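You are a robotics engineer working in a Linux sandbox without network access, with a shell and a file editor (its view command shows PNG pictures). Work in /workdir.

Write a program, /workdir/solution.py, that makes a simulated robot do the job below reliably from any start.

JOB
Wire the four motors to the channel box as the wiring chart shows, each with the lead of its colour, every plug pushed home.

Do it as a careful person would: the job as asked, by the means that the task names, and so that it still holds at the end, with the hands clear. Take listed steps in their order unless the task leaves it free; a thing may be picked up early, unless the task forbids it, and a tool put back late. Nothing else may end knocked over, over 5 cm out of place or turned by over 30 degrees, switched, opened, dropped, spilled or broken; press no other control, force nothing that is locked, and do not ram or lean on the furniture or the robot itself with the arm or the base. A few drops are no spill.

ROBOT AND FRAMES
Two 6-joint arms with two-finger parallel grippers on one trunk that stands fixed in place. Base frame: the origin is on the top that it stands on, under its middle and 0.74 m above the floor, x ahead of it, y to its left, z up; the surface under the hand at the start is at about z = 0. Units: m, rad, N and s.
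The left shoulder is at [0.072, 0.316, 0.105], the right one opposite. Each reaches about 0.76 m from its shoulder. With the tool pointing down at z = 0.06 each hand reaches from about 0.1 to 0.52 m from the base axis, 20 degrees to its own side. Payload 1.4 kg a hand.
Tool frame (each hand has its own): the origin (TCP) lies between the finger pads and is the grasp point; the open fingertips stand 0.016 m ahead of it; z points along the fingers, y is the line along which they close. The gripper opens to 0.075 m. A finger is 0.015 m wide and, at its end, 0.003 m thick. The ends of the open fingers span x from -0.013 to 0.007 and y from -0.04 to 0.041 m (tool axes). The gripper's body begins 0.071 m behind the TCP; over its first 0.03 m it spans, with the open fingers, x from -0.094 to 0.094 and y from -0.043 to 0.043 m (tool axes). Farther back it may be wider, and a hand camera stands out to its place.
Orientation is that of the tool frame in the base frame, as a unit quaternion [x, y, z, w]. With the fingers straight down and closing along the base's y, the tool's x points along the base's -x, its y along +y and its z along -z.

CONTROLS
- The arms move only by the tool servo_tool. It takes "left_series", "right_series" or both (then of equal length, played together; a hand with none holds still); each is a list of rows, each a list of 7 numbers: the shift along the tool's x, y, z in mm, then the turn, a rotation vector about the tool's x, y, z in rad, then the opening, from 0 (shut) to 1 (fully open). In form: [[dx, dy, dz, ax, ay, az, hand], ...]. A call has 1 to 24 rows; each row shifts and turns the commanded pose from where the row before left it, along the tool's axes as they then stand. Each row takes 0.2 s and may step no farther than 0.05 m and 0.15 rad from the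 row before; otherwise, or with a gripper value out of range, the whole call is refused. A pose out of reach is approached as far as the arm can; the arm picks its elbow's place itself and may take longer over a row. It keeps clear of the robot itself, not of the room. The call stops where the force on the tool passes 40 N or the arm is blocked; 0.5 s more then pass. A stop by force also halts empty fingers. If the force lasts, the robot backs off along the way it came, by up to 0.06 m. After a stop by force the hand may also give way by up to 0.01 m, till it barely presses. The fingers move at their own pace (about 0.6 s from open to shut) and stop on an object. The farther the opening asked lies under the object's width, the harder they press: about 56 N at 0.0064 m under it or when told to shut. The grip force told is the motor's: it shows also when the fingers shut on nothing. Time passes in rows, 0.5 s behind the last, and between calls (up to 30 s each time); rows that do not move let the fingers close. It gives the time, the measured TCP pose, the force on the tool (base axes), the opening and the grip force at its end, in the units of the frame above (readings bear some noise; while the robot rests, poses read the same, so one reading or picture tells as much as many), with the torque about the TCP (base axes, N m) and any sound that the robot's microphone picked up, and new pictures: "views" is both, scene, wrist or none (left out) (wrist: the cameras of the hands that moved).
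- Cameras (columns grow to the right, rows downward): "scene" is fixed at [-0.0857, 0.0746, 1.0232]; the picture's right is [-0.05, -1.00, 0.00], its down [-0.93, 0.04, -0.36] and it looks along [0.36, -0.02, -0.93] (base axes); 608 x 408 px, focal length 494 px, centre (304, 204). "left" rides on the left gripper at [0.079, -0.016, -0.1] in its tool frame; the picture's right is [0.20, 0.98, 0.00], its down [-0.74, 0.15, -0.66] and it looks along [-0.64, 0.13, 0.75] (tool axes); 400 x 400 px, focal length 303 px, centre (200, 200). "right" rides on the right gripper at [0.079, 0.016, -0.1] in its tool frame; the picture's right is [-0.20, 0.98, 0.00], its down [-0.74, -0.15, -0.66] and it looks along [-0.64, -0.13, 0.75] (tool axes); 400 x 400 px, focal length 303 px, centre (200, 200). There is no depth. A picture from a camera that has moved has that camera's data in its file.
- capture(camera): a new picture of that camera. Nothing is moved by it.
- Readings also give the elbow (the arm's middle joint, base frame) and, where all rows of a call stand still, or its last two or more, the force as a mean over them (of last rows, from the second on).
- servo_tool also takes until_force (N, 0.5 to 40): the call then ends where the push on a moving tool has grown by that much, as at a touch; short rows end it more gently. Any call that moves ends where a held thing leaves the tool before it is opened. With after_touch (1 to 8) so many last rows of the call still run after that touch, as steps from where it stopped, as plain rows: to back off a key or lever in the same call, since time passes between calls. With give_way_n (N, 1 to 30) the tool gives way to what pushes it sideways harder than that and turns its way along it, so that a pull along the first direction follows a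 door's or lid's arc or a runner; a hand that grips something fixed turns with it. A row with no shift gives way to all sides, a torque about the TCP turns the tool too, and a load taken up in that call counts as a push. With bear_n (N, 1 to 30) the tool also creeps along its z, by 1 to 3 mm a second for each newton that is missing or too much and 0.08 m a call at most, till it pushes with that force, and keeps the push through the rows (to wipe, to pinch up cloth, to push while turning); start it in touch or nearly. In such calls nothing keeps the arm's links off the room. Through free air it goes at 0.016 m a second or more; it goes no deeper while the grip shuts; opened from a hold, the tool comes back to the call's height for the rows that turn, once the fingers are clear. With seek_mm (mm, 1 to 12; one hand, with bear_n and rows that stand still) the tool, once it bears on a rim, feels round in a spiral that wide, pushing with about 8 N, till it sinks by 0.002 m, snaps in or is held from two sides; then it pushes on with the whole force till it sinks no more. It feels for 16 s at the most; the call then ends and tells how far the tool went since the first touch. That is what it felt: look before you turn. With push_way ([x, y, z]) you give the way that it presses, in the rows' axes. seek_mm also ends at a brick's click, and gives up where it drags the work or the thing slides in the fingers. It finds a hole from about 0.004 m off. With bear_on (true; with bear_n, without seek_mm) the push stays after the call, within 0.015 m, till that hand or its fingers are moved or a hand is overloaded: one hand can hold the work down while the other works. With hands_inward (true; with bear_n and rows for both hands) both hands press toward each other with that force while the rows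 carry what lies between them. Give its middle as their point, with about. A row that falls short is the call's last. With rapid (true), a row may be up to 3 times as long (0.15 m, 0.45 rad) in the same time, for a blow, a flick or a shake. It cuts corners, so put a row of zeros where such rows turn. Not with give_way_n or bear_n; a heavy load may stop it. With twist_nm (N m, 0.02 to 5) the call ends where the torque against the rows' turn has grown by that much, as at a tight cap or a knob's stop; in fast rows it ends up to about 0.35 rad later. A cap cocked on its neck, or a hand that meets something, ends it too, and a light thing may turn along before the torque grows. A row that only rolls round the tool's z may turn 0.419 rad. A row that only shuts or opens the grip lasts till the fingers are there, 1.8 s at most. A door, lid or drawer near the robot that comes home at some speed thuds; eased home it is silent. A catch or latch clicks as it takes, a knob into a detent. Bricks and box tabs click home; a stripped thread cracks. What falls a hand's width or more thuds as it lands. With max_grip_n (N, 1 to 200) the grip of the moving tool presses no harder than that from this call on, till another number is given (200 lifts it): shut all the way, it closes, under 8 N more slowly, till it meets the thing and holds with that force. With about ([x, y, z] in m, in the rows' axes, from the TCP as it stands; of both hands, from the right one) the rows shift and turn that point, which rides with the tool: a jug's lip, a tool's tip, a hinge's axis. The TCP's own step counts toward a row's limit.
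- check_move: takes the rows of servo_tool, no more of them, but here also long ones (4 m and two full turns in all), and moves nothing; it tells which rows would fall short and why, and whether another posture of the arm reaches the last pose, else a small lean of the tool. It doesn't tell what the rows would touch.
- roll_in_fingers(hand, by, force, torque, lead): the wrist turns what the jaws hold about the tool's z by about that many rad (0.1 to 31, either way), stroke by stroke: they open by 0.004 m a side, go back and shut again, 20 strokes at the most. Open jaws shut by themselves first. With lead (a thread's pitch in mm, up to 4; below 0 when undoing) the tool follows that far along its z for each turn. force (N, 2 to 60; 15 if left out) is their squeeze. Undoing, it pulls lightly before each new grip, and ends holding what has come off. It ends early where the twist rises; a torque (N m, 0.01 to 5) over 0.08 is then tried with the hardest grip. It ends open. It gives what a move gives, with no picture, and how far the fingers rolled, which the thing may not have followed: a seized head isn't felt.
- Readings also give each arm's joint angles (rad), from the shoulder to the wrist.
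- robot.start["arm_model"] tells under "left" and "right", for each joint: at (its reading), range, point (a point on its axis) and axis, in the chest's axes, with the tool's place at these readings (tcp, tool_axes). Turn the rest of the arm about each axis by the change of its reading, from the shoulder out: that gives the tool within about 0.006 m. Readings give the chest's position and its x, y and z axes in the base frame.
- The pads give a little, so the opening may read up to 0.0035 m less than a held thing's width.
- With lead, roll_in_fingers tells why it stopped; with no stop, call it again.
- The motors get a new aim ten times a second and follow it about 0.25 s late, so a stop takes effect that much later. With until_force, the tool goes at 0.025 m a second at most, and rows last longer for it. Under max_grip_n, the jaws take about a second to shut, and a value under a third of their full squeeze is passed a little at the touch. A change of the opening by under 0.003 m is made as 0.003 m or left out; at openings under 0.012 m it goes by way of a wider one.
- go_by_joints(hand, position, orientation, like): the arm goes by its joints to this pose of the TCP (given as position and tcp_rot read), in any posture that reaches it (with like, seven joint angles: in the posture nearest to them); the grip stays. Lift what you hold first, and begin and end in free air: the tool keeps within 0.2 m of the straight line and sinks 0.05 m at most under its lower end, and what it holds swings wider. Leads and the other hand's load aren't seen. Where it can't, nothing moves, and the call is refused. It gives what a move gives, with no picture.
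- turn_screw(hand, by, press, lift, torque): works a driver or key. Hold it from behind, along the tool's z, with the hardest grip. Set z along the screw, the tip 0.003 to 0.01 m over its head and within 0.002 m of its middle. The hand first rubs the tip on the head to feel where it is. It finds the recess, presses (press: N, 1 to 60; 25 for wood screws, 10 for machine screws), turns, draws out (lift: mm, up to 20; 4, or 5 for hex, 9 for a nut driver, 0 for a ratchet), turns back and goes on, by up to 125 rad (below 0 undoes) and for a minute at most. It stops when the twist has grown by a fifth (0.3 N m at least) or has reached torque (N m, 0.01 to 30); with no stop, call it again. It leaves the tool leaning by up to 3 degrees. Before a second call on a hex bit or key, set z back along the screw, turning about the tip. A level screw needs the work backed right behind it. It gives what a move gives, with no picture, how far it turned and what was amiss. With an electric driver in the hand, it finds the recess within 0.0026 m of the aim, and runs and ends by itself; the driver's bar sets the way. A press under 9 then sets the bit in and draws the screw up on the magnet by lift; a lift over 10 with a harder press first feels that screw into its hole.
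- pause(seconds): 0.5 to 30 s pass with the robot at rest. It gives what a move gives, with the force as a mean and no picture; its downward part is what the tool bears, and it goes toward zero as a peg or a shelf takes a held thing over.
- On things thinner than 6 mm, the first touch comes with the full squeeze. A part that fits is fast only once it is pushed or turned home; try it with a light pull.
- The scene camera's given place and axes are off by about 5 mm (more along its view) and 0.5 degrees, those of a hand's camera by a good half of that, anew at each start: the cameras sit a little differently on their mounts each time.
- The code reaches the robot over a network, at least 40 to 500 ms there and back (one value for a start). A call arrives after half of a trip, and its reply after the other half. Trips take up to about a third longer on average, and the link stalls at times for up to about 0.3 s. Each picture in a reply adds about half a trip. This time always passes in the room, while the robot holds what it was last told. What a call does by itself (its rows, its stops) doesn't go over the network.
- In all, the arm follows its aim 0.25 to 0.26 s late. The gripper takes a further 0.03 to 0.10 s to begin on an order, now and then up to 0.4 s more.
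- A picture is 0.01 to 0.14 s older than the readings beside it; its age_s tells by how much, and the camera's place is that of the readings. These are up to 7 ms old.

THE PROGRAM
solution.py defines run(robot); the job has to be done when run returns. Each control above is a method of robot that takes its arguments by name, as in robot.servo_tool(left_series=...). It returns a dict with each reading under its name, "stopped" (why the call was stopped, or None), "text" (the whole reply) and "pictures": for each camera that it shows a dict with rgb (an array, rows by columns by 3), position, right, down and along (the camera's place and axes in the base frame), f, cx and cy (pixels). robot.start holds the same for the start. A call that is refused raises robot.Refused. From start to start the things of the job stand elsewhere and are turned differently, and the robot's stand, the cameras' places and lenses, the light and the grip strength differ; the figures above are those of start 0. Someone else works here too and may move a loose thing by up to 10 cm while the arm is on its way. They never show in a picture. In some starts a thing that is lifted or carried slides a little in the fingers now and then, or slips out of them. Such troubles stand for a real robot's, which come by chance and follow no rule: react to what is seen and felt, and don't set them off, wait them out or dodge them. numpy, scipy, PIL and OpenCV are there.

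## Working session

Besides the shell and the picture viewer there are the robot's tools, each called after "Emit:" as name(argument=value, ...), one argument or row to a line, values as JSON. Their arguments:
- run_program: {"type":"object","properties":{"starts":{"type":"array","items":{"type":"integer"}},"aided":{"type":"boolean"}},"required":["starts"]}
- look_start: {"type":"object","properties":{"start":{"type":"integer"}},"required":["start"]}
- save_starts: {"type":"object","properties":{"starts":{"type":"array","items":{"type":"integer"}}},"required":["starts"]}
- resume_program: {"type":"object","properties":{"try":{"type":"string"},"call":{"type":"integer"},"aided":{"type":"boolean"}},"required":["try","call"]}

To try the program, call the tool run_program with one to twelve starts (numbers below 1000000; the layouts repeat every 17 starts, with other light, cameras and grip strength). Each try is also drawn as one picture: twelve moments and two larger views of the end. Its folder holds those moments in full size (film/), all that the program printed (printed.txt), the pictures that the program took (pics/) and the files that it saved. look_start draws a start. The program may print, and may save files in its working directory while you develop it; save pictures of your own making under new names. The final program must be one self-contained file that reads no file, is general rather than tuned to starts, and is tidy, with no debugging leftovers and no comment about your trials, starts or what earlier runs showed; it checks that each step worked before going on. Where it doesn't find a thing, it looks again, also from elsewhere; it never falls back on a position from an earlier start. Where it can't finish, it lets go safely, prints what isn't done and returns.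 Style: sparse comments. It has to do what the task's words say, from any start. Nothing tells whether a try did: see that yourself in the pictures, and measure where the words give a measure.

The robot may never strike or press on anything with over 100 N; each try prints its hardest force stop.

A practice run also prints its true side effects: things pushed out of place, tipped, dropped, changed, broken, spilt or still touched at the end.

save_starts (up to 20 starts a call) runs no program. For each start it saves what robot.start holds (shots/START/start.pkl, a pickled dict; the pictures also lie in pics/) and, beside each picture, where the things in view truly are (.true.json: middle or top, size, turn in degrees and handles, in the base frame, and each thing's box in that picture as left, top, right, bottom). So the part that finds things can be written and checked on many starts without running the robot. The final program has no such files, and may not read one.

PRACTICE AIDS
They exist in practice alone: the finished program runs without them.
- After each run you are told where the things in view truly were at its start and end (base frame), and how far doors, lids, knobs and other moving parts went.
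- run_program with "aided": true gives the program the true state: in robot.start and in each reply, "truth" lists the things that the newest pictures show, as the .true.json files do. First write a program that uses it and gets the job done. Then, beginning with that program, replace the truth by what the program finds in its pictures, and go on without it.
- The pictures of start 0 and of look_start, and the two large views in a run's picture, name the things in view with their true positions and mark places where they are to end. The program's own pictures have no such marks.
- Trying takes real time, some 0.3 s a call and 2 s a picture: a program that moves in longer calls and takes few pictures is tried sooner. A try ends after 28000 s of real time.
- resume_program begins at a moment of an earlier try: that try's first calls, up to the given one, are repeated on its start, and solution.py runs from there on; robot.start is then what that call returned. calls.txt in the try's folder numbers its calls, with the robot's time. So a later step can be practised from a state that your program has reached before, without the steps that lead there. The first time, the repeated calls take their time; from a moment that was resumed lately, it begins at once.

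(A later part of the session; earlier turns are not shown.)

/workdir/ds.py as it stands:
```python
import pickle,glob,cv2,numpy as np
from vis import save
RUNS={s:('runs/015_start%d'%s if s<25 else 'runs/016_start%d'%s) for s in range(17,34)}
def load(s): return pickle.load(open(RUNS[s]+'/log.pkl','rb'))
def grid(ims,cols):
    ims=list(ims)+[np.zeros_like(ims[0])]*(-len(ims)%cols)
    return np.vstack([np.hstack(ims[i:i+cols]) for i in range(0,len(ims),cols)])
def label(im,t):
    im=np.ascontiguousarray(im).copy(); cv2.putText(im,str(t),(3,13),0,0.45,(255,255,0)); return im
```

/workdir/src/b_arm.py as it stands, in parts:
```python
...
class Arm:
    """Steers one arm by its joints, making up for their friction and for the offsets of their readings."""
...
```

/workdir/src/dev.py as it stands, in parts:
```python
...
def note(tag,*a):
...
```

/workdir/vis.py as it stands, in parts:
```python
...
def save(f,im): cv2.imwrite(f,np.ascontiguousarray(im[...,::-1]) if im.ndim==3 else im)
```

```bash
cd /workdir && cat src/g_job.py src/dev.py mk.sh
```

```text
# ---------------------------------------------------------------- the job

class Job:
    def __init__(self, robot):
        self.robot = robot
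        arms = {hand: Arm(robot, hand) for hand in HANDS}
        self.rig = Rig(arms)
        self.hands = [Hand(arms[hand], self.rig) for hand in HANDS]
        self.wiring, self.tried, self.spots = None, [], [-0.04, 0.26, 0.11, -0.2, 0.4, -0.32]

    def use(self, hand):
        for other in self.hands:
            if other is not hand:
                other.park()
        return hand

    def view(self, x, y, z, yaw, pitch, rig=None):
        return (self.rig.pose if rig is None else rig) @ tool_pose((x, y, z), np.radians(yaw), np.radians(pitch))

    def pictures_of_table(self):
        for hand in self.hands:
            hand.park()
        yield Picture(self.robot.capture(camera="scene")["pictures"]["scene"])
        for yaw in (-20, 15, -50):
            for hand in self.hands:
                pose = tool_pose((0.24, 0.24 * hand.side, 0.18), np.radians(yaw) * hand.side, np.radians(22))
                yield self.use(hand).look_from(pose)

    def find_rig(self):
        self.rig.known = False
        for picture in self.pictures_of_table():
            for x, y, _ in self.rig.guesses(picture)[:1]:
                for hand in sorted(self.hands, key=lambda hand: -hand.side * y):
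                    for aside, yaw, height in ((0.1, -20, 0.13), (0.0, 0, 0.15)):
                        pose = self.view(-0.13, aside * hand.side, height, yaw * hand.side, 28, frame((x, y, 0)))
                        if hand.reaches(pose) and self.rig.find(hand.arm, self.use(hand).look_from(pose)):
                            return
        raise Setback("the rig was not found")

    def calibrate(self, hand):
        """Looks at the rig from several sides, which tells the offsets of this arm's joints."""
        good = 0
        for x, y, z, yaw in ((-0.13, 0.12, 0.12, -20), (-0.08, 0.2, 0.09, -55), (-0.08, 0.1, 0.09, 35),
                             (-0.1, 0.15, 0.1, 0), (-0.13, 0.25, 0.12, -35)):
            pose = self.view(x, y * hand.side, z, yaw * hand.side, 30)
            if good < 3 and hand.reaches(pose):
                picture = self.use(hand).look_from(pose)
                good += self.rig.measure(hand.arm, picture, *((20, 20) if good else (45, 60)), 0.7)
        if good < 2:
            raise Setback(f"the {hand.arm.hand} hand does not see the rig")

    def read_wiring(self):
        for x, y, yaw, pitch in itertools.product((-0.1, -0.15), (0, 0.08, -0.08), (0,), (52, 44)):
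            for hand in sorted(self.hands, key=lambda hand: -hand.side * (self.rig.place[1] + 0.05)):
                pose = self.view(x, y, 0.22, yaw, pitch)
                if hand.reaches(pose):
                    self.wiring = read_chart(self.use(hand).look_from(pose))
                    if self.wiring:
                        return
                    break
        raise Setback("the chart could not be read")

    def open_sockets(self, colour):
        return [socket for socket in self.wiring[colour] if socket not in self.rig.taken]

    def on_table(self, points):
        x, y, _ = apply(inverse(self.rig.pose), points).T
        beside = (abs(y) > 0.26) & (x < 0.05)
        feet = np.min([np.linalg.norm(points[:, :2] - hand.arm.kin.base[:2], axis=1) for hand in self.hands], 0)
        return ((x < -0.012) | beside) & (points[:, 0] > 0.08) & (feet > 0.07)

    def survey(self, spot, round_):
        """A picture of the table in front of the rig, around a place along it."""
        middle = np.array([0.055 - self.rig.place[0] / 2, spot])
        yaws = (80, -80, 60, -60, 30, -30, 0)[::-1 if round_ else 1]
        hands = sorted(self.hands, key=lambda hand: hand.parked)
        for yaw, (back, pitch), hand in itertools.product(yaws, ((0.08, 17), (0.04, 3)), hands):
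            x, y = middle - back * np.array([np.cos(np.radians(yaw)), np.sin(np.radians(yaw))])
            pose = self.view(x, y, 0.13, yaw, pitch)
            if hand.reaches(pose):
                picture = self.use(hand).look_from(pose)
                self.rig.measure(hand.arm, picture, 12, 10, 0.7)
                return picture
        return None

    def staging(self, colour, plug, socket, things):
        """A hand, a grasp and a place that bring a plug within reach of a hand that serves the socket."""
        takers = [hand for hand in self.hands if hand.can_serve(socket)]
        givers = [(hand, backward) for backward in (False, True) for hand in self.hands if hand.can_grasp(plug, backward)]
        anchors = [apply(self.rig.pose, self.rig.socket(name)) for name in self.wiring[colour] if name in self.rig.taken]
        along = apply(inverse(self.rig.pose), plug[:3, 3])[1]
        places = []
        for x, y, yaw in itertools.product(np.arange(-0.21, -0.08, 0.03), np.arange(-5, 6) * 0.03, np.arange(-3, 4) * 0.45):
            place = self.rig.pose @ flat(x, along + y, 0, yaw)
            if all(np.linalg.norm(place[:3, 3] - anchor) < 0.3 for anchor in anchors):
                cost = np.linalg.norm(place[:3, 3] - plug[:3, 3]) + 0.08 * abs(wrap(bearing(place) - bearing(plug)))
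                places.append((cost + 5 * crowding(place, *things), place))
        places.sort(key=lambda entry: entry[0])
        for play in (0.45, 0.2):
            for _, place in places:
                if any(all(hand.can_grasp(place @ flat(0, 0, 0, turn)) for turn in (play, -play)) for hand in takers):
                    for hand, backward in givers:
                        if hand.can_grasp(place, backward):
                            return hand, backward, place
        return None

    def would_bar(self, colour, plug, socket):
        """Whether the lead would then hang before empty sockets, though its plug lies in no other lead's way."""
        empty = [y for name, y in Rig.SOCKETS.items() if name not in self.rig.taken and name not in self.wiring[colour]]
        low, high = sorted(Rig.SOCKETS[name] for name in self.wiring[colour])
        along = apply(inverse(self.rig.pose), plug[:3, 3])[1]
        return (self.open_sockets(colour) == [socket] and any(low < y < high for y in empty)
                and all(abs(along - y) > 0.07 for y in empty))

    def failures(self, plug):
        return sum(np.linalg.norm(plug[:3, 3] - place) < 0.015 for place in self.tried)

    def moves(self, picture):
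        """What could be done with the plugs in a picture, the most promising first."""
        found = []
        for colour in COLOURS:
            sockets = sorted(self.open_sockets(colour), key=Rig.SOCKETS.get)
            for plug in find_plugs(picture, colour, self.on_table) if sockets else []:
                things = clutter(picture, [plug])
                crowd = crowding(plug, *things)
                for order, socket in enumerate(sockets):
                    hands = [hand for hand in self.hands if hand.can_grasp(plug) and hand.can_serve(socket)]
                    cost = (min(crowd, 0.03) * 40 + 0.1 * (not hands) + 0.02 * order - 4 * plug[0, 3]
                            + 0.4 * self.would_bar(colour, plug, socket) + self.failures(plug))
                    note('option', colour, socket, plug[:3, 3] * 1000, np.degrees(bearing(plug)), crowd * 1000, [h.arm.hand for h in hands], cost)
                    found.append((cost, colour, plug, socket, hands, things))
        return [entry[1:] for entry in sorted(found, key=lambda entry: entry[0])]

    def advance(self):
        """Finds a loose plug and puts it into its socket, or else nearer to the hand that can."""
        for round_, spot in itertools.product(range(2), list(self.spots)):
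            picture = self.survey(spot, round_)
            for colour, plug, socket, hands, things in self.moves(picture) if picture else []:
                relay = None if hands else self.staging(colour, plug, socket, things)
                if not hands and not relay:
                    continue
                self.spots.insert(0, self.spots.pop(self.spots.index(spot)))
                self.tried.append(plug[:3, 3])
                note('do', colour, socket, hands[0].arm.hand if hands else (relay[0].arm.hand, relay[1], relay[2][:3, 3], np.degrees(bearing(relay[2]))))
                if hands:
                    hand = self.use(min(hands, key=lambda hand: abs(hand.arm.kin.base[1] - hand.before(socket, 0)[1, 3])))
                    hand.pick(colour, plug)
                    hand.insert(socket)
                else:
                    hand, backward, place = relay
                    self.use(hand).pick(colour, plug, backward)
                    hand.put_down(place)
                return
        raise Setback("no loose plug was found within reach")

    def recover(self):
        """Lays down whatever a hand still holds and lifts the hands."""
        for hand in self.hands:
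            if hand.held is not None and hand.grips():
                plug = inverse(self.rig.pose) @ hand.arm.pose @ hand.held
                hand.put_down(self.rig.pose @ flat(min(plug[0, 3], -0.09), plug[1, 3], 0, bearing(plug)))
            elif hand.held is not None:
                hand.let_go()

    def run(self):
        self.find_rig()
        first = min(self.hands, key=lambda hand: hand.parked)
        self.calibrate(first)
        self.read_wiring()
        self.calibrate(next(hand for hand in self.hands if hand is not first))
        note('wiring', self.wiring, self.rig.place, *[np.degrees(hand.arm.offset) for hand in self.hands])
        for _ in range(22):
            if len(self.rig.taken) == len(Rig.SOCKETS):
                break
            try:
                self.advance()
            except Setback as setback:
                note('SETBACK', setback)
                self.recover()
        for hand in self.hands:
            hand.park()
        print("plugged:", sorted(self.rig.taken))


def run(robot):
    Job(robot).run()


import pickle, time, traceback
np.set_printoptions(suppress=True,linewidth=200,precision=1)
OUT=open('out.txt','w'); FITS=[]; STATE={'n':0,'t':0,'truth':[]}
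def fmt(x):
    if isinstance(x,np.ndarray): return '['+' '.join('%.1f'%v if abs(x).max()>0.6 else '%.3f'%v for v in x.ravel())+']'
    if isinstance(x,(float,np.floating)): return '%.4g'%x
    return str(x)
def note(tag,*a):
    a=list(a)
    if a and isinstance(a[0],OutlineFit):
        f=a[0]; T=f.place(f.x); p=f.picture
        FITS.append(dict(tag=tag,call=STATE['n'],id=id(p),data=p.data,free=np.packbits(p.free>0),pose=p.pose.copy(),T=T,uv=p.pixels(apply(T,f.points)),misses=f.misses,share=f.share,info=a[1:],x=f.x,T0=f.place(0*f.x),truth=STATE['truth']))
        a[0]='#%d share %.2f seen %d bloom %.2f x %s %s'%(len(FITS)-1,f.share,f.seen,f.bloom,f.x[:3]*1000,np.degrees(f.x[3:]))
        if tag in('plugfit','aim'): a.append((p.pose@T)[:3,3]*1000)
    if tag=='result':
        h=a.pop()
        if a[2]:
            keep=h.held,h.gripped,h.rig.place,h.rig.spread,[A.offset for A in h.rig.arms.values()]
            try:
                lack=h.sight(); S=inverse(lack@h.arm.pose)@h.rig.pose@h.rig.seat(a[0]); P=inverse(S)@keep[0]; Q=inverse(S)@h.held
                a+=['err',h.colour,h.arm.hand,apply(P,Plug.TIP)*1000-Plug.TIP*1000,np.degrees(rotvec(P[:3,:3])),'seated',Q[:3,3]*1000]; FITS[-1].update(seat=inverse(h.camera.mount)@S,mount=h.camera.mount,gripped=keep[1])
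            except Setback: pass
            h.held,h.gripped=keep[:2]
        G=inverse(h.GRASP); D=inverse(G)@h.held; a+=['held',D[:3,3]*1000,np.degrees(rotvec(D[:3,:3]))]
    print('%d %.0f'%(STATE['n'],STATE['t']),tag,*[fmt(x) for x in a],file=OUT,flush=True)
_pi=Picture.__init__
def _init(self,data,pose=None): _pi(self,data,pose); self.data=data
Picture.__init__=_init
class Spy:
    def __init__(s,r): s.r=r; s.start=r.start; s.Refused=r.Refused
    def __getattr__(s,k):
        def f(**a):
            o=getattr(s.r,k)(**a); STATE['n']+=1; STATE['t']=o.get('clock',STATE['t'])
            if o.get('truth'): STATE['truth']=o['truth']
            if o.get('stopped'): note('STOP',o['stopped'])
            if o.get('heard'): note('HEARD',o['heard'])
            return o
        return f
_run=run
def run(robot):
    try: _run(Spy(robot))
    except Exception: note('CRASH',traceback.format_exc()); print('crash')
    finally: pickle.dump(FITS,open('fits.pkl','wb'))
cat src/[a-h]_*.py src/dev.py > solution.py; python -c "import ast;ast.parse(open('solution.py').read())"
```

```bash
cd /workdir && for s in 21 24; do echo == $s; grep -E -A12 " CRASH " runs/019_start$s/out.txt | head -30; grep -E " (wiring|do|result|SETBACK|STOP|HEARD) " runs/019_start$s/out.txt | cut -c1-230; done
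```

```text
== 21
256 462 CRASH Traceback (most recent call last):
  File "solution.py", line 1158, in run
    self.advance()
    ~~~~~~~~~~~~^^
  File "solution.py", line 1130, in advance
    hand.insert(socket)
    ~~~~~~~~~~~^^^^^^^^
  File "solution.py", line 980, in insert
    raise Setback(f"the {self.colour} plug did not go into socket {socket}")
<run_path>.Setback: the red plug did not go into socket WINCH

During handling of the above exception, another exception occurred:

20 46 wiring {'red': ['2', 'WINCH'], 'black': ['4', 'RIGHT'], 'green': ['FAN', '3'], 'blue': ['LEFT', '1']} [0.405 0.209 0.035] [-1.1 0.2 -0.5 0.9 -0.1 -1.3] [1.5 0.0 -0.2 -3.4 -0.1 1.6]
22 51 do black RIGHT right
52 102 HEARD snap
54 105 result RIGHT [0.000 0.000] True err black right [0.158 0.347 -0.301] [-0.0 1.1 0.3] seated [0.448 0.237 0.030] held [-1.1 0.0 -0.5] [-0.060 0.059 -0.036]
58 114 do black 4 right
75 144 SETBACK a pose is out of reach
83 159 do black 4 left
107 202 HEARD snap
109 205 result 4 [0.000 0.000] True err black left [1.1 0.5 -0.5] [-0.010 0.582 -0.460] seated [1.4 0.6 -0.5] held [-3.2 0.1 -0.5] [0.1 0.7 0.2]
114 217 do red WINCH right
155 285 result WINCH [0.000 0.000] False held [1.3 -0.0 -0.1] [-0.1 -2.9 0.0]
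173 317 result WINCH [0.000 0.000] False held [1.2 -0.0 -0.1] [-0.1 -3.2 -0.1]
191 349 result WINCH [0.0 -1.5] False held [1.3 -0.0 -0.1] [-0.1 -2.8 -0.1]
209 381 result WINCH [0.0 1.5] False held [1.2 -0.0 -0.1] [-0.1 -3.0 -0.1]
227 413 result WINCH [1.5 0.0] False held [1.1 -0.0 -0.1] [-0.1 -3.0 -0.1]
245 445 result WINCH [-1.5 0.0] False held [1.2 -0.0 -0.1] [-0.1 -2.9 -0.1]
247 448 SETBACK the red plug did not go into socket WINCH
== 24
22 50 wiring {'red': ['2', 'WINCH'], 'black': ['4', 'RIGHT'], 'green': ['FAN', '3'], 'blue': ['LEFT', '1']} [0.400 0.001 0.003] [0.8 0.3 -0.6 1.8 2.9 1.3] [0.2 0.1 -0.5 1.4 0.8 1.6]
24 56 do red WINCH right
50 101 HEARD snap
52 104 result WINCH [0.000 0.000] True err red right [0.019 0.189 -0.284] [0.476 0.161 0.148] seated [0.077 0.132 -0.286] held [-2.5 -0.0 -0.3] [-0.051 -0.589 0.088]
56 112 do red 2 right
83 158 HEARD snap
85 160 result 2 [0.000 0.000] True err red right [0.126 0.257 0.120] [-0.095 0.251 0.228] seated [0.145 0.158 0.177] held [-2.2 -0.0 -0.3] [-0.059 -0.426 0.145]
89 168 do black RIGHT right
117 211 SETBACK the fingers could not be set around the black plug
119 215 do black RIGHT right
121 220 SETBACK the black plug lies out of this hand's reach
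123 225 do black RIGHT right
125 231 SETBACK the black plug lies out of this hand's reach
127 236 do black RIGHT right
157 289 HEARD snap
159 291 result RIGHT [0.000 0.000] True err black right [1.0 0.6 -0.8] [0.062 0.531 0.018] seated [1.0 0.6 -0.6] held [-3.0 -0.1 -0.0] [-0.069 -0.504 0.242]
163 300 do black 4 right
188 343 HEARD snap
190 345 result 4 [0.000 0.000] True err black right [2.3 0.4 -1.1] [-0.0 0.6 0.2] seated [2.2 0.3 -0.8] held [-1.5 -0.0 -0.5] [0.000 -0.322 0.124]
197 362 do green 3 right
224 412 HEARD snap
226 415 result 3 [0.000 0.000] True err green right [2.2 0.9 -0.8] [-0.5 0.8 0.2] seated [2.1 1.0 -0.7] held [-2.5 -0.2 -0.0] [-0.0 -3.6 0.0]
231 426 do green FAN left
262 475 HEARD snap
264 478 result FAN [0.000 0.000] True err green left [-0.341 0.349 0.451] [0.026 0.465 -0.147] seated [-0.5 0.4 0.6] held [0.7 -0.0 -0.2] [0.1 -1.3 0.1]
268 487 do blue 1 ('left', True, array([0.3, 0.2, 0. ]), np.float64(77.41752512172526))
294 537 do blue 1 left
324 584 HEARD snap
326 586 result 1 [0.000 0.000] True err blue left [1.0 0.4 0.0] [0.589 0.334 -0.338] seated [1.1 0.5 0.0] held [0.542 -0.010 -0.361] [0.031 0.026 -0.128]
330 595 do blue LEFT ('left', True, array([0.2, 0.3, 0. ]), np.float64(77.31600904204252))
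355 644 do blue LEFT right
383 695 HEARD snap
385 697 result LEFT [0.000 0.000] True err blue right [1.2 0.2 -0.0] [-0.4 0.6 0.3] seated [1.0 0.1 0.3] held [2.7 -0.0 0.1] [-0.1 -3.0 -0.1]
386 699 SETBACK a pose is out of reach
387 703 HEARD pop
```

```bash
cd /workdir && for s in 25 27; do echo == $s; grep -E " (wiring|do|result|SETBACK|STOP|HEARD) " runs/019_start$s/out.txt | cut -c1-230; done; ls runs/019_start25
```

```text
== 25
20 47 wiring {'red': ['2', 'WINCH'], 'black': ['4', 'RIGHT'], 'green': ['FAN', '3'], 'blue': ['LEFT', '1']} [0.394 0.220 -0.008] [0.9 -0.2 -0.4 0.2 0.6 1.6] [-1.5 0.3 0.4 1.8 -1.3 -1.4]
22 53 do red WINCH right
55 113 result WINCH [0.000 0.000] False held [-0.7 0.4 -1.6] [-0.040 0.552 -0.034]
68 135 result WINCH [0.000 0.000] False held [-0.4 0.4 -1.6] [-0.070 -0.197 -0.164]
81 157 result WINCH [0.0 -1.5] False held [-0.3 0.4 -1.5] [-0.087 -0.572 -0.146]
95 181 result WINCH [0.0 1.5] False held [-0.4 0.4 -1.5] [-0.033 -0.198 -0.176]
113 214 result WINCH [1.5 0.0] False held [-0.4 0.4 -1.5] [-0.104 -0.401 -0.124]
126 236 result WINCH [-1.5 0.0] False held [-0.3 0.4 -1.5] [-0.1 -0.8 -0.2]
128 240 SETBACK the red plug did not go into socket WINCH
136 256 do black RIGHT right
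172 319 result RIGHT [0.000 0.000] False held [1.8 -0.0 -0.3] [-0.015 -0.422 -0.047]
186 342 HEARD snap
188 344 result RIGHT [0.000 0.000] True err black right [1.0 0.4 -0.6] [-0.2 0.7 0.3] seated [1.3 0.4 -0.4] held [1.7 0.0 -0.4] [-0.003 -0.038 -0.058]
192 354 do red WINCH left
222 412 HEARD snap
224 415 result WINCH [0.000 0.000] True err red left [1.9 0.0 -0.0] [0.2 0.7 -0.6] seated [1.5 0.3 0.4] held [-1.0 -0.1 -0.6] [-0.114 0.087 0.208]
229 428 do black 4 ('right', False, array([0.2, 0.2, 0. ]), np.float64(24.484040127809553))
253 471 do black 4 ('right', False, array([0.2, 0.2, 0. ]), np.float64(24.432248680466206))
276 512 do black 4 ('right', False, array([0.2, 0.2, 0. ]), np.float64(24.38997626752416))
300 555 do black 4 ('right', False, array([0.2, 0.2, 0. ]), np.float64(24.36183233061177))
324 597 do black 4 ('right', False, array([0.2, 0.2, 0. ]), np.float64(24.346888527034416))
347 638 do black 4 ('right', False, array([0.2, 0.2, 0. ]), np.float64(24.34401882772126))
364 671 do black 4 ('right', False, array([0.2, 0.2, 0. ]), np.float64(50.09448369196441))
387 711 do black 4 left
415 764 HEARD snap
417 766 result 4 [0.000 0.000] True err black left [2.0 0.4 -0.7] [-0.231 0.302 -0.438] seated [2.2 0.5 -0.7] held [-0.1 -0.1 -0.8] [-0.1 0.7 0.3]
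422 779 do red 2 ('left', True, array([0.2, 0. , 0. ]), np.float64(24.33263138978877))
426 793 SETBACK the red plug is not where it was
430 806 do red 2 ('left', True, array([0.2, 0. , 0. ]), np.float64(24.311567914982874))
434 821 SETBACK the red plug is not where it was
441 841 do green 3 left
467 895 HEARD snap
469 898 result 3 [0.000 0.000] True err green left [1.7 -0.1 -0.5] [-0.185 0.416 -0.461] seated [1.5 0.2 -0.2] held [0.198 -0.151 -0.314] [0.1 -2.5 0.3]
473 907 do blue 1 left
503 958 HEARD snap
505 961 result 1 [0.000 0.000] True err blue left [0.078 -0.468 0.301] [-0.066 0.203 -0.593] seated [-0.468 -0.136 0.500] held [-1.0 -0.2 -0.7] [-0.0 -0.6 0.2]
509 970 do green FAN left
533 1012 HEARD snap
535 1014 result FAN [0.000 0.000] True err green left [-0.047 0.029 0.415] [0.110 0.547 0.459] seated [-0.4 -0.0 0.8] held [-1.4 -0.1 -0.8] [-0.073 -0.048 0.363]
539 1024 do blue LEFT left
572 1080 HEARD snap
574 1082 result LEFT [0.000 0.000] True err blue left [2.8 0.5 -0.6] [-0.092 0.352 -0.220] seated [2.3 0.7 -0.4] held [-0.001 -0.152 -0.529] [-0.0 -0.6 0.2]
587 1115 do red 2 left
615 1162 SETBACK the fingers could not be set around the red plug
618 1172 do red 2 left
653 1236 HEARD snap
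655 1238 result 2 [0.000 0.000] True err red left [2.0 1.0 -0.5] [0.2 0.8 -0.5] seated [1.4 1.3 -0.1] held [-1.0 -0.2 -0.9] [-0.1 0.7 0.3]
== 27
20 44 wiring {'red': ['2', 'WINCH'], 'black': ['4', 'RIGHT'], 'green': ['FAN', '3'], 'blue': ['LEFT', '1']} [0.379 0.174 -0.010] [-0.7 0.0 0.1 4.5 -2.0 1.8] [-0.5 -0.0 0.7 3.6 -1.1 -1.6]
22 50 do red WINCH right
52 96 HEARD snap
54 98 result WINCH [0.000 0.000] True err red right [0.151 0.580 0.001] [-0.286 0.245 0.135] seated [-0.004 0.534 0.004] held [-0.9 0.1 -0.3] [-0.1 -0.8 -0.0]
58 106 do red 2 ('right', False, array([0.3, 0.1, 0. ]), np.float64(24.79568477108877))
81 142 do red 2 left
112 192 HEARD snap
114 194 result 2 [0.000 0.000] True err red left [1.0 -0.2 -0.3] [-0.072 0.360 -0.461] seated [0.7 0.0 -0.1] held [0.217 -0.040 -0.339] [-0.0 -2.0 0.2]
119 205 do black RIGHT right
143 242 HEARD snap
145 245 result RIGHT [0.000 0.000] True err black right [4.7 0.8 -1.2] [-0.269 0.330 0.335] seated [3.9 0.6 -1.0] held [-0.9 -0.1 0.2] [0.1 7.8 0.1]
149 253 do black 4 right
179 301 HEARD snap
181 303 result 4 [0.000 0.000] True err black right [1.2 0.6 -0.6] [-0.458 0.462 0.312] seated [1.2 0.5 -0.4] held [0.330 0.011 -0.215] [-0.0 -3.6 -0.0]
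188 318 do green 3 left
211 355 HEARD snap
213 358 result 3 [0.000 0.000] True err green left [2.0 0.2 -0.3] [-0.155 0.531 -0.432] seated [1.5 0.4 -0.1] held [-1.1 -0.1 -0.2] [-0.0 -1.5 0.0]
217 366 do blue 1 left
243 408 HEARD snap
245 411 result 1 [0.000 0.000] True err blue left [1.3 0.5 -0.3] [0.2 0.7 -0.2] seated [1.4 0.6 -0.1] held [-1.5 -0.1 -0.3] [-0.005 -0.084 -0.055]
249 419 do blue LEFT left
279 464 HEARD snap
281 466 result LEFT [0.000 0.000] True err blue left [1.6 0.6 -0.2] [0.451 0.540 0.138] seated [1.4 0.6 0.0] held [-0.031 -0.088 -0.305] [0.057 0.074 0.014]
285 474 do green FAN left
310 513 HEARD snap
312 515 result FAN [0.000 0.000] True err green left [2.5 0.5 -0.5] [0.3 0.7 -0.1] seated [2.2 0.6 -0.1] held [1.5 0.0 0.1] [0.1 -2.2 0.1]
calls.txt
film
film.png
fits.pkl
out.txt
pics
printed.txt
solution.py
```

```bash
cd /workdir && sed -n '/ do red WINCH/,/^192 /p' runs/019_start21/out.txt | grep -v -E " (plugfit|option) " | cut -c1-170 | head -90; tail -22 runs/019_start21/out.txt
```

```text
114 217 do red WINCH right
118 224 aim #61 share 1.00 seen 81 bloom -0.01 x [0.5 2.5 0.5] [-0.  -0.6  0.2] red [241.8 151.0 7.2]
120 227 touch 28.59 2.337
121 229 touch 27.53 1.061
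122 230 touch 25.37 2.16
123 231 touch 22.75 2.616
124 233 touch 21.7 1.051
125 234 touch 20.83 0.8741
126 235 touch 20.83 -0.0004965
127 236 aim #62 share 0.95 seen 76 bloom 0.32 x [-3.7  0.3 -0.3] [-0.6 -0.9 -0.1] red [241.5 147.3 9.0]
127 236 miss 3.474 [4.0 -0.7 3.2] 0.2461 8.958
131 243 touch 26.1 1.011
132 244 touch 24.14 1.962
133 245 touch 22.76 1.378
134 247 touch 21.04 1.725
135 248 touch 20.96 0.07344
136 249 aim #63 share 0.96 seen 78 bloom 0.39 x [ 0.5 -0.5 -0.3] [-1.4 -1.4 -0. ] red [242.0 147.8 8.9]
136 249 miss 3.418 [-1.8 1.2 3.2] 0.244 8.938
137 250 gap 11
139 256 rig #64 share 0.94 seen 71 bloom -0.09 x [-1.6 -0.6  0.6] [ 0.2 -0.2  0.2]
139 256 held #65 share 0.98 seen 51 bloom 0.07 x [-0.6 -0.  -0. ] [-0.1  0.4 -0. ] red
139 256 slid #66 share 0.98 seen 51 bloom 0.11 x [-0.7 -0.  -0. ] [-0.1  0.1 -0. ] red
143 263 rig #67 share 0.85 seen 62 bloom 0.13 x [-0.1 -0.2  0.9] [ 0.1 -0.4  0.1]
143 263 held #68 share 0.94 seen 51 bloom 0.02 x [-0.5 -0.  -0. ] [-0.1  0.2  0. ] red
143 263 slid #69 share 0.96 seen 51 bloom 0.12 x [-0.7 -0.   0. ] [-0.1 -0.2  0. ] red
143 263 line [0.4 12.3 -7.9]
144 266 line [2.2 8.1 -6.0]
145 268 line [5.5 5.5 -5.2]
146 270 line [7.0 4.6 -3.7]
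147 272 line [6.9 4.9 -2.4]
148 274 line [9.8 5.1 -0.2]
149 276 line [9.6 6.4 0.8]
150 278 set [2.5 6.4 -3.9]
151 280 push 4 -0.07687 [1.7 0.8]
152 281 push 7 0.7346 [2.2 0.8]
153 282 push 10 1.455 [2.0 0.9]
154 284 push 13 2.05 [2.5 0.9]
155 285 result WINCH [0.000 0.000] False held [1.3 -0.0 -0.1] [-0.1 -2.9 0.0]
157 289 rig #70 share 0.90 seen 50 bloom -0.08 x [ 1.1 -1.3  0.6] [ 0.1 -0.2 -0.1]
157 289 held #71 share 0.98 seen 50 bloom 0.14 x [-0.4 -0.  -0. ] [-0.1  0.6 -0.1] red
157 289 slid #72 share 0.96 seen 51 bloom 0.16 x [-0.5 -0.  -0. ] [-0.1  0.5 -0.1] red
161 295 rig #73 share 0.95 seen 58 bloom 0.12 x [-0.5  0.   0.9] [ 0.3 -0.3  0.1]
161 295 held #74 share 0.92 seen 51 bloom 0.13 x [-0.6 -0.   0. ] [-0.1 -0.  -0.1] red
161 295 slid #75 share 0.91 seen 53 bloom 0.19 x [-0.6 -0.   0. ] [-0.1 -0.4 -0.1] red
161 295 line [0.6 10.7 -5.4]
162 298 line [2.9 8.6 -5.8]
163 300 line [4.1 5.9 -5.9]
164 302 line [7.0 5.7 -2.9]
165 304 line [9.0 6.6 -1.0]
166 306 line [10.0 5.9 -0.1]
167 308 line [11.2 6.9 1.6]
168 310 set [3.9 7.8 -3.2]
169 312 push 4 0.084 [3.1 1.0]
170 313 push 7 0.8933 [3.5 1.0]
171 314 push 10 1.503 [3.7 1.2]
172 316 push 13 2.106 [3.9 1.2]
173 317 result WINCH [0.000 0.000] False held [1.2 -0.0 -0.1] [-0.1 -3.2 -0.1]
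175 321 rig #76 share 0.87 seen 54 bloom -0.03 x [ 1.  -0.4  0.7] [ 0.1 -0.1 -0.1]
175 321 held #77 share 0.96 seen 50 bloom 0.13 x [-0.2  0.  -0.1] [-0.1  0.7 -0.1] red
175 321 slid #78 share 0.96 seen 51 bloom 0.12 x [-0.1 -0.  -0.1] [-0.1  0.7 -0.1] red
179 327 rig #79 share 0.88 seen 56 bloom 0.18 x [-0.2  0.2  0.6] [ 0.  -0.3  0.3]
179 327 held #80 share 0.98 seen 51 bloom 0.13 x [-0.5 -0.  -0. ] [-0.1  0.4 -0.1] red
179 327 slid #81 share 0.96 seen 51 bloom 0.17 x [-0.5 -0.  -0. ] [-0.1  0.2 -0.1] red
179 327 line [1.1 10.2 -3.8]
180 330 line [3.3 9.7 -1.7]
181 332 line [5.9 6.2 -2.0]
182 334 line [6.8 6.0 -1.3]
183 336 line [9.7 8.3 2.4]
184 338 line [10.9 7.3 2.5]
185 340 line [10.9 7.1 2.6]
186 342 set [3.5 7.0 -4.0]
187 344 push 4 0.7598 [2.9 1.1]
188 345 push 7 1.675 [3.1 1.1]
189 346 push 10 2.283 [3.4 1.4]
190 347 push 13 2.788 [3.7 1.5]
191 349 result WINCH [0.0 -1.5] False held [1.3 -0.0 -0.1] [-0.1 -2.8 -0.1]
193 353 rig #82 share 0.89 seen 54 bloom -0.01 x [ 0.8 -0.4  0.4] [ 0.1  0.  -0.1]
193 353 held #83 share 0.98 seen 51 bloom 0.22 x [-0.3 -0.  -0.1] [-0.1  0.4 -0.1] red
193 353 slid #84 share 0.96 seen 51 bloom 0.22 x [-0.3 -0.  -0.1] [-0.1  0.4 -0.1] red
197 359 rig #85 share 0.85 seen 61 bloom 0.19 x [-0.8  0.5  0.6] [ 0.2 -0.3  0.1]
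197 359 held #86 share 0.96 seen 51 bloom 0.06 x [-0.6 -0.  -0. ] [-0.1  0.2 -0.1] red
197 359 slid #87 share 0.96 seen 52 bloom 0.18 x [-0.6 -0.  -0. ] [-0.  -0.5 -0. ] red
197 359 line [0.5 11.5 -6.1]
198 361 line [2.5 8.7 -6.4]
199 363 line [4.9 6.4 -6.2]
200 365 line [7.4 5.5 -4.2]
201 368 line [7.7 5.8 -3.7]
202 370 line [9.5 5.7 -2.1]
203 372 line [11.0 6.9 1.6]
204 374 set [4.3 7.6 -2.4]
During handling of the above exception, another exception occurred:

Traceback (most recent call last):
  File "solution.py", line 1211, in run
    try: _run(Spy(robot))
         ~~~~^^^^^^^^^^^^
  File "solution.py", line 1168, in run
    Job(robot).run()
    ~~~~~~~~~~~~~~^^
  File "solution.py", line 1161, in run
    self.recover()
    ~~~~~~~~~~~~^^
  File "solution.py", line 1143, in recover
    hand.put_down(self.rig.pose @ flat(min(plug[0, 3], -0.09), plug[1, 3], 0, bearing(plug)))
    ~~~~~~~~~~~~~^^^^^^^^^^^^^^^^^^^^^^^^^^^^^^^^^^^^^^^^^^^^^^^^^^^^^^^^^^^^^^^^^^^^^^^^^^^^
  File "solution.py", line 862, in put_down
    self.touch_down(goal)
    ~~~~~~~~~~~~~~~^^^^^^
  File "solution.py", line 795, in touch_down
    raise Setback("the table was not felt")
<run_path>.Setback: the table was not felt
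```

View /workdir/runs/019_start21/film.png

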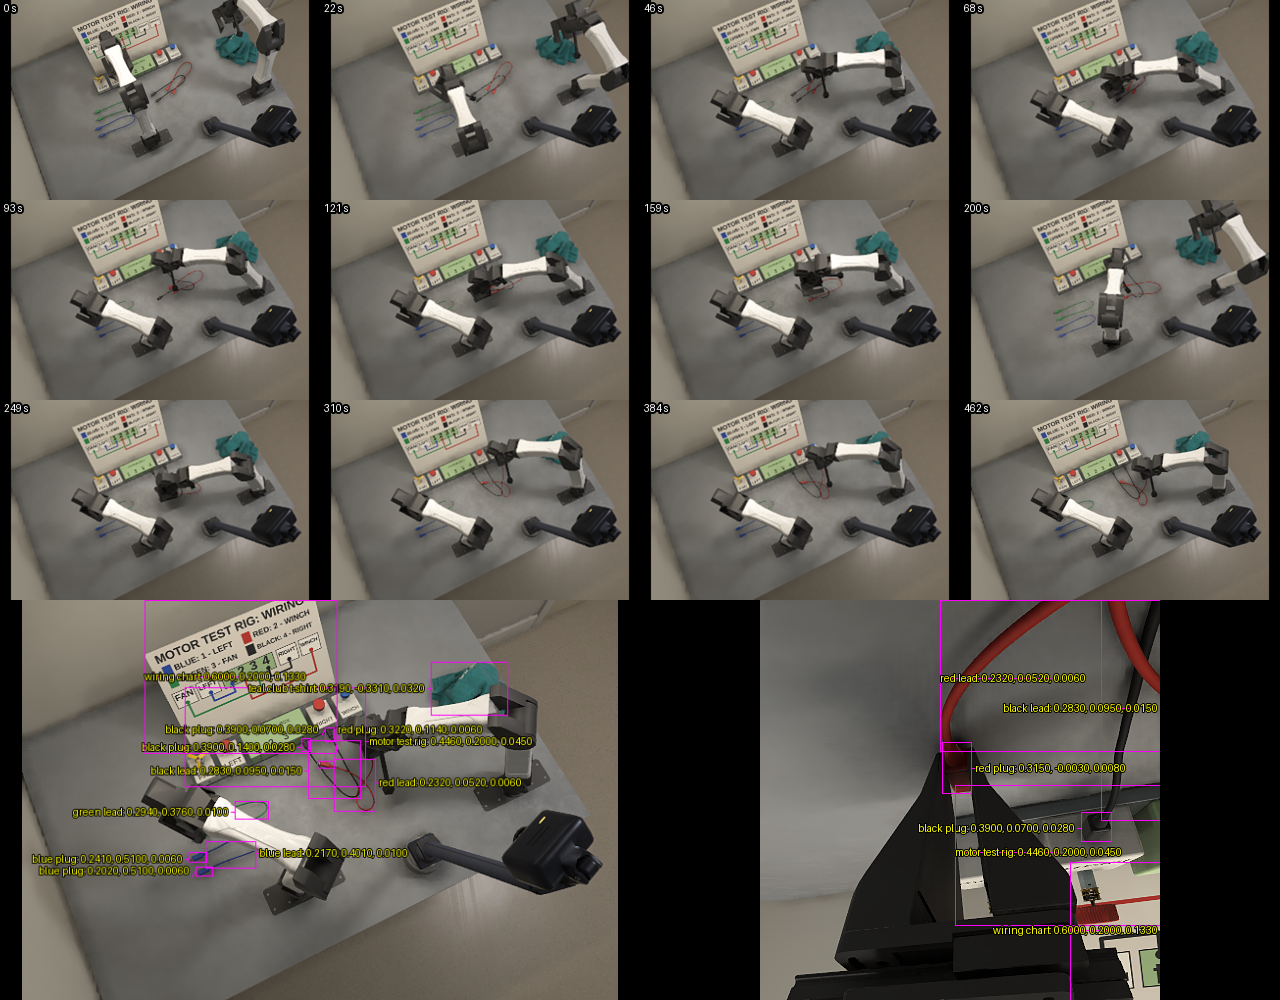

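```bash
cd /workdir && sed -n 138,156p runs/019_start21/calls.txt | cut -c1-260; ls runs/019_start21/pics | head -50; ls runs/019_start21/film; cat fv.py
```

```text
138 255.4 s servo_tool
139 256.3 s servo_tool
140 257.9 s servo_tool
141 260.2 s servo_tool
142 262.3 s servo_tool
143 263.1 s servo_tool
144 265.6 s servo_tool
145 267.7 s servo_tool
146 269.8 s servo_tool
147 271.9 s servo_tool
148 273.9 s servo_tool
149 276.0 s servo_tool
150 278.3 s servo_tool
151 279.6 s servo_tool
152 280.9 s servo_tool
153 282.2 s servo_tool
154 283.5 s servo_tool
155 285.2 s servo_tool
156 287.9 s servo_tool
000_left.json
000_left.png
000_right.json
000_right.png
000_scene.json
000_scene.png
004_scene.json
004_scene.png
006_left.json
006_left.png
009_left.json
009_left.png
011_left.json
011_left.png
014_left.json
014_left.png
016_left.json
016_left.png
021_right.json
021_right.png
024_right.json
024_right.png
026_right.json
026_right.png
029_right.json
029_right.png
032_right.json
032_right.png
035_right.json
035_right.png
040_right.json
040_right.png
048_right.json
048_right.png
052_right.json
052_right.png
057_right.json
057_right.png
071_right.json
071_right.png
076_right.json
076_right.png
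078_right.json
078_right.png
081_right.json
081_right.png
085_right.json
085_right.png
093_right.json
093_right.png
00_0s.png
01_22s.png
02_46s.png
03_68s.png
04_93s.png
05_121s.png
06_159s.png
07_200s.png
08_249s.png
09_310s.png
10_384s.png
11_462s.png
import sys,pickle,glob,numpy as np,cv2
from ds import grid,label,save
def fits(run): return pickle.load(open(glob.glob('runs/%s*'%run)[0]+'/fits.pkl','rb'))
def tile(f,size=266,r=None,marks=True,gain=None,text=''):
    rgb=f['data']['rgb']; uv=f['uv']
    if r is None: r=max(40,int(np.ptp(uv,axis=0).max()*0.65)) if len(uv) else 200
    c=((uv.min(0)+uv.max(0))/2).astype(int) if len(uv) and r<200 else np.array([200,200]); c=np.clip(c,0,399); r=min(r,200)
    im=np.pad(rgb,((r,r),(r,r),(0,0)))[c[1]:c[1]+2*r,c[0]:c[0]+2*r]; k=size/(2*r)
    im=cv2.resize(im,(size,size),interpolation=cv2.INTER_CUBIC); im=(255*(im/max(np.percentile(im,99),60)).clip(0,1)**0.7).astype(np.uint8)
    if marks:
        for p,m in zip(uv,f['misses']): cv2.circle(im,tuple(np.round(((p-c+r+.5)*k-.5)*8).astype(int).tolist()),8,(255,255,0) if abs(m)<1.0 else (255,0,0),-1,cv2.LINE_AA,3)
    return label(im[::-1,::-1],'%s c%d %s %.2f'%(text,f['call'],f['tag'],f['share']))
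if __name__=='__main__':
    F=fits(sys.argv[1]); sel=sys.argv[2]
    idx=[i for i,f in enumerate(F) if eval(sel,dict(f,i=i))]
    print(idx); n=int(sys.argv[3]) if len(sys.argv)>3 else 6; r=int(sys.argv[4]) if len(sys.argv)>4 else None
    save('v/a.png',grid([tile(F[i],1596//n,r,text=i) for i in idx[:n*4]],n))
```

```bash
cd /workdir && python fv.py 019_start21 "i in (64,67,70,73)" 4 200; python - <<'E'
from PIL import Image
a=Image.open('v/a.png'); b=Image.open('runs/019_start21/film/09_310s.png'); print(a.size,b.size)
W=max(a.size[0],b.size[0]); im=Image.new('RGB',(W,a.size[1]+b.size[1])); im.paste(a,(0,0)); im.paste(b,(0,a.size[1])); im.save('v/a.png')
E
```

```text
[64, 67, 70, 73]
(1596, 399) (640, 400)
```

View /workdir/v/a.png

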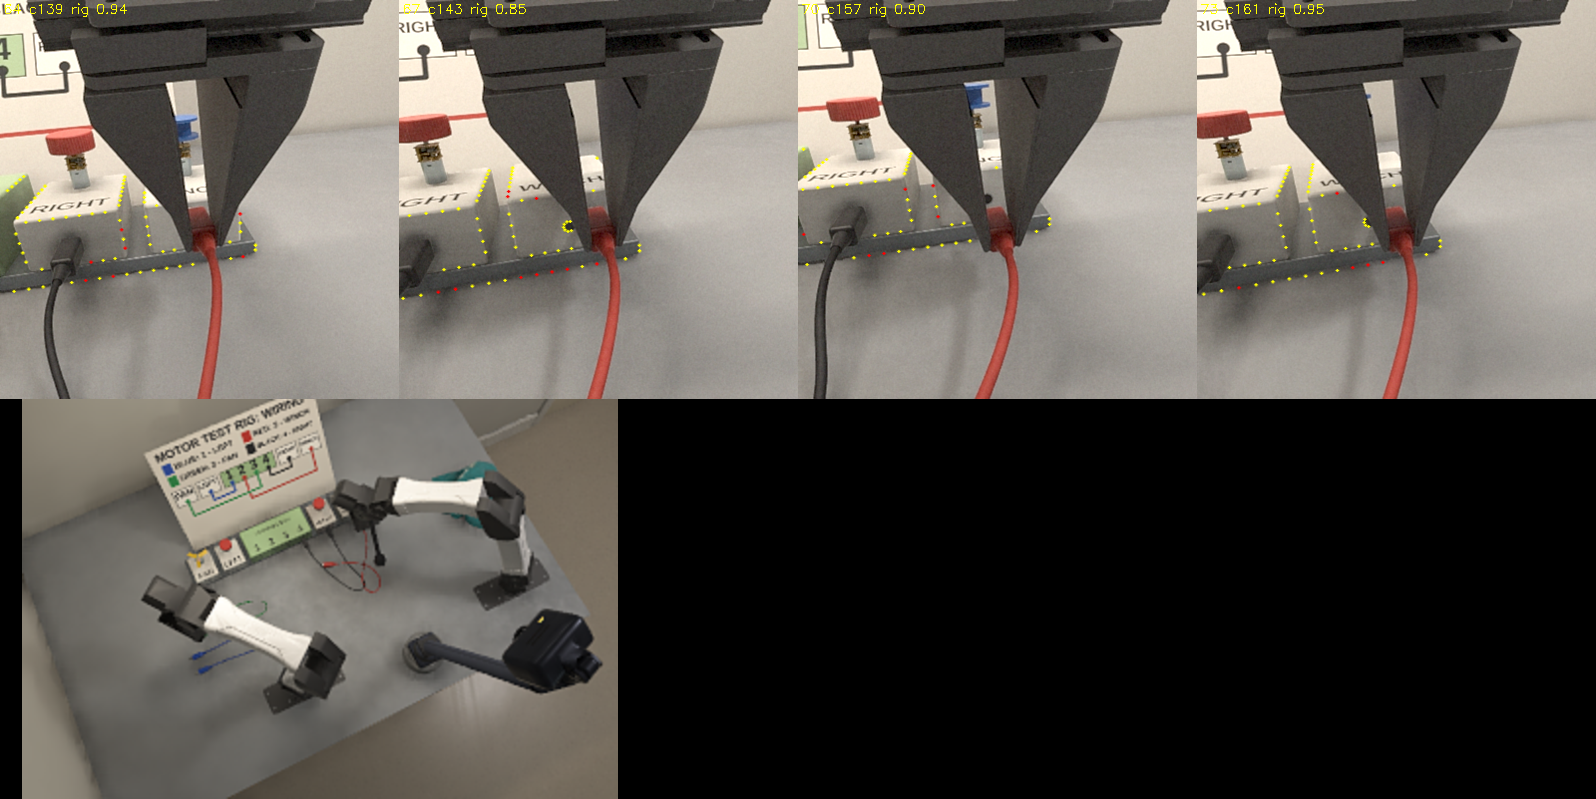

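```bash
cd /workdir && python - <<'E'
s=open('src/dev.py').read()
s=s.replace("            if o.get('stopped'): note('STOP',o['stopped'])","            LOG.write('--- %d %s %s\\n%s\\n'%(STATE['n'],k,{x:(len(y) if isinstance(y,list) else y) for x,y in a.items()},o.get('text'))); LOG.flush()\n            if o.get('stopped'): note('STOP',o['stopped'])")
s=s.replace("OUT=open('out.txt','w');","OUT=open('out.txt','w'); LOG=open('replies.txt','w');")
s=s.replace("_run=run","""_send=Arm.send
def _s(self,*a,**k):
    r=_send(self,*a,**k); LOG.write('LAG %d %s q %s lag %s\\n'%(STATE['n'],self.hand,np.round(self.q,2).tolist(),np.round((self.aim-self.q)*1000).tolist())); return r
Arm.send=_s
_run=run""")
open('src/dev.py','w').write(s)
E
sh mk.sh
```

```text
(no output)
```

Emit:
run_program(
  starts=[21,25],
)

```text
start 21: the program ran to its end; ended at 181 s after 96 calls; force stops 0; side effects: none; picture: runs/020_start21/film.png
truly, at the start (base frame, m): blue lead middle [0.217, 0.401, 0.01]; blue plug middle [0.202, 0.51, 0.006], turned 20.0 degrees; blue plug middle [0.241, 0.51, 0.006], turned 8.0 degrees; red lead middle [0.32, 0.003, 0.006]; red plug middle [0.248, 0.086, 0.008], turned 34.0 degrees; red plug middle [0.279, 0.105, 0.006], turned -21.0 degrees; green lead middle [0.294, 0.376, 0.01]; green plug middle [0.283, 0.485, 0.006], turned 17.0 degrees; green plug middle [0.323, 0.483, 0.006], turned 5.0 degrees; black lead middle [0.285, 0.076, 0.005]; black plug middle [0.245, 0.179, 0.006], turned -76.0 degrees; black plug middle [0.284, 0.187, 0.006], turned -9.0 degrees; teal club t-shirt middle [0.319, -0.331, 0.032], its own corners (two of the hem, then the upper outer ends) [[0.315, -0.252, 0.001], [0.323, -0.324, 0.001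], [0.221, -0.38, 0.001], [0.396, -0.276, 0.001]], the middle of its top edge [0.297, -0.415, 0.005], 20% lying open; motor test rig middle [0.445, 0.2, 0.045], turned -90.0 degrees; wiring chart middle [0.6, 0.2, 0.133], turned -90.0 degrees
truly, at the end (base frame, m): blue lead middle [0.217, 0.401, 0.01]; blue plug middle [0.202, 0.51, 0.006], turned 20.0 degrees; red lead middle [0.21, 0.01, 0.006]; red plug middle [0.222, 0.131, 0.006], turned 1.0 degrees; red plug middle [0.281, 0.089, 0.006], turned -53.0 degrees; green lead middle [0.294, 0.376, 0.01]; green plug middle [0.323, 0.483, 0.006], turned 5.0 degrees; black lead middle [0.256, 0.06, 0.009]; black plug middle [0.313, 0.113, 0.006], turned -149.0 degrees; black plug middle [0.39, 0.07, 0.028], turned 50.0 degrees; motor test rig middle [0.446, 0.2, 0.045], turned -90.0 degrees; wiring chart middle [0.6, 0.2, 0.133], turned -90.0 degrees
crash

start 25: the program ran to its end; ended at 885 s after 472 calls; force stops 0; side effects: none; picture: runs/020_start25/film.png
truly, at the start (base frame, m): blue lead middle [0.217, 0.401, 0.01]; blue plug middle [0.202, 0.51, 0.006], turned 20.0 degrees; blue plug middle [0.241, 0.51, 0.006], turned 8.0 degrees; red lead middle [0.274, -0.007, 0.01]; red plug middle [0.254, 0.101, 0.006], turned 23.0 degrees; red plug middle [0.294, 0.102, 0.006], turned 10.0 degrees; green lead middle [0.331, 0.401, 0.01]; green plug middle [0.287, 0.501, 0.006], turned 36.0 degrees; green plug middle [0.325, 0.511, 0.006], turned 23.0 degrees; black lead middle [0.249, 0.081, 0.009]; black plug middle [0.198, 0.179, 0.006], turned 39.0 degrees; black plug middle [0.236, 0.191, 0.006], turned 26.0 degrees; teal club t-shirt middle [0.319, -0.331, 0.032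], its own corners (two of the hem, then the upper outer ends) [[0.315, -0.252, 0.001], [0.323, -0.324, 0.001], [0.221, -0.38, 0.001], [0.396, -0.276, 0.001]], the middle of its top edge [0.297, -0.415, 0.005], 20% lying open
truly, at the end (base frame, m): blue lead middle [0.271, 0.32, 0.021]; blue plug middle [0.379, 0.356, 0.028], turned 125.0 degrees; blue plug middle [0.379, 0.286, 0.028], turned 89.0 degrees; red lead middle [0.289, 0.127, 0.014]; red plug middle [0.379, 0.246, 0.028], turned -89.0 degrees; red plug middle [0.379, 0.021, 0.028], turned -72.0 degrees; green lead middle [0.331, 0.312, 0.016]; green plug middle [0.379, 0.206, 0.028], turned 135.0 degrees; green plug middle [0.379, 0.431, 0.028], turned 146.0 degrees; black lead middle [0.271, 0.128, 0.02]; black plug middle [0.379, 0.166, 0.028], turned 16.0 degrees; black plug middle [0.379, 0.096, 0.028], turned -51.0 degrees; teal club t-shirt middle [0.319, -0.331, 0.032], its own corners (two of the hem, then the upper outer ends) [[0.315, -0.252, 0.001], [0.323, -0.324, 0.001], [0.221, -0.38, 0.001], [0.396, -0.276, 0.001]], the middle of its top edge [0.297, -0.415, 0.005], 20% lying open; motor test rig middle [0.435, 0.226, 0.045], turned -90.0 degrees
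plugged: ['1', '2', '3', '4', 'FAN', 'LEFT', 'RIGHT', 'WINCH']
```

```bash
cd /workdir && head -30 runs/020_start21/replies.txt | cut -c1-250; grep -h -v -E "^(LAG|---|clock|left_|right_|chest)" runs/020_start2[15]/replies.txt | sed -E 's/[-0-9.]+/N/g' | sort | uniq -c | sort -rn | cut -c1-300 | head -20; tail -25 runs/020_start21/out.txt | cut -c1-200
```

```text
--- 1 servo_tool {'left_series': 13}
clock: 3.3
left_position: [0.2417, 0.454, 0.1798]
left_tcp_rot: [-0.336, 0.926, 0.058, 0.159]
left_force: [4.7, 1.4, 4.9]
left_mean force: [4.98, 1.83, 5.08]
left_wrist_torque: [-0.04, 0.18, 0.12]
left_finger_gap: 0.075
left_grasp_force: 0.0
left_joint angles: [-0.703, -0.251, 0.0, 1.822, 1.23, 1.569, -0.005]
left_elbow: [0.0248, 0.2712, 0.361]
right_position: [0.3975, -0.2924, 0.1285]
right_tcp_rot: [0.003, 1.0, 0.011, -0.007]
right_force: [0.7, 0.0, -0.1]
right_mean force: [0.39, -0.36, -0.04]
right_wrist_torque: [0.0, 0.03, -0.03]
right_finger_gap: 0.075
right_grasp_force: 0.1
right_joint angles: [0.009, 0.447, 0.0, 1.265, 1.443, 1.548, 0.014]
right_elbow: [0.1941, -0.2991, 0.3429]
left joints allow a turn about the tool's z of: [2.094, -2.269]
chest position: [-0.0, -0.0, 0.1051]
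chest axes: [[1.0, 0.0, 0.0], [0.0, 1.0, 0.0], [0.0, 0.0, 1.0]]
LAG 1 left q [-0.7, -0.25, 1.82, 1.23, 1.57, -0.01] lag [-3.0, -20.0, 22.0, -31.0, -15.0, -8.0]
--- 2 servo_tool {'right_series': 8}
clock: 5.6
left_position: [0.2417, 0.4539, 0.1796]
left_tcp_rot: [-0.336, 0.926, 0.058, 0.159]
left_force: [5.5, 2.0, 4.6]
left_mean force: [4.89, 1.36, 4.92]
    324 right joints allow a turn about the tool's z of: [N, N]
    242 left joints allow a turn about the tool's z of: [N, N]
      9 heard: snap
      3 right hand out of reach, approached as far as the arm can: row N (row N: the arm can't take that pose from this posture; short by N m and N rad)
      3 right hand out of reach, approached as far as the arm can: row N (row N: joint N at its end (N is at the shoulder); short by N m and N rad)
      2 taken
      1 left hand out of reach, approached as far as the arm can: row N (row N: the arm would meet the other arm; short by N m and N rad)
96 180 SETBACK no free way was found
96 180 SETBACK no free way was found
96 180 SETBACK no free way was found
96 180 SETBACK no free way was found
96 180 SETBACK no free way was found
96 180 SETBACK no free way was found
96 180 SETBACK no free way was found
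96 180 SETBACK no free way was found
96 180 CRASH Traceback (most recent call last):
  File "solution.py", line 1216, in run
    try: _run(Spy(robot))
         ~~~~^^^^^^^^^^^^
  File "solution.py", line 1168, in run
    Job(robot).run()
    ~~~~~~~~~~~~~~^^
  File "solution.py", line 1163, in run
    hand.park()
    ~~~~~~~~~^^
  File "solution.py", line 775, in park
    self.travel(tool_pose(self.arm.kin.base * [1, 1, 0] + apply(flat(0, 0, 0.18, out), (0.24, 0, 0)), out, 0.35), 0.13)
    ~~~~~~~~~~~^^^^^^^^^^^^^^^^^^^^^^^^^^^^^^^^^^^^^^^^^^^^^^^^^^^^^^^^^^^^^^^^^^^^^^^^^^^^^^^^^^^^^^^^^^^^^^^^^^^^^^^^
  File "solution.py", line 767, in travel
    raise Setback("no free way was found")
<run_path>.Setback: no free way was found
```

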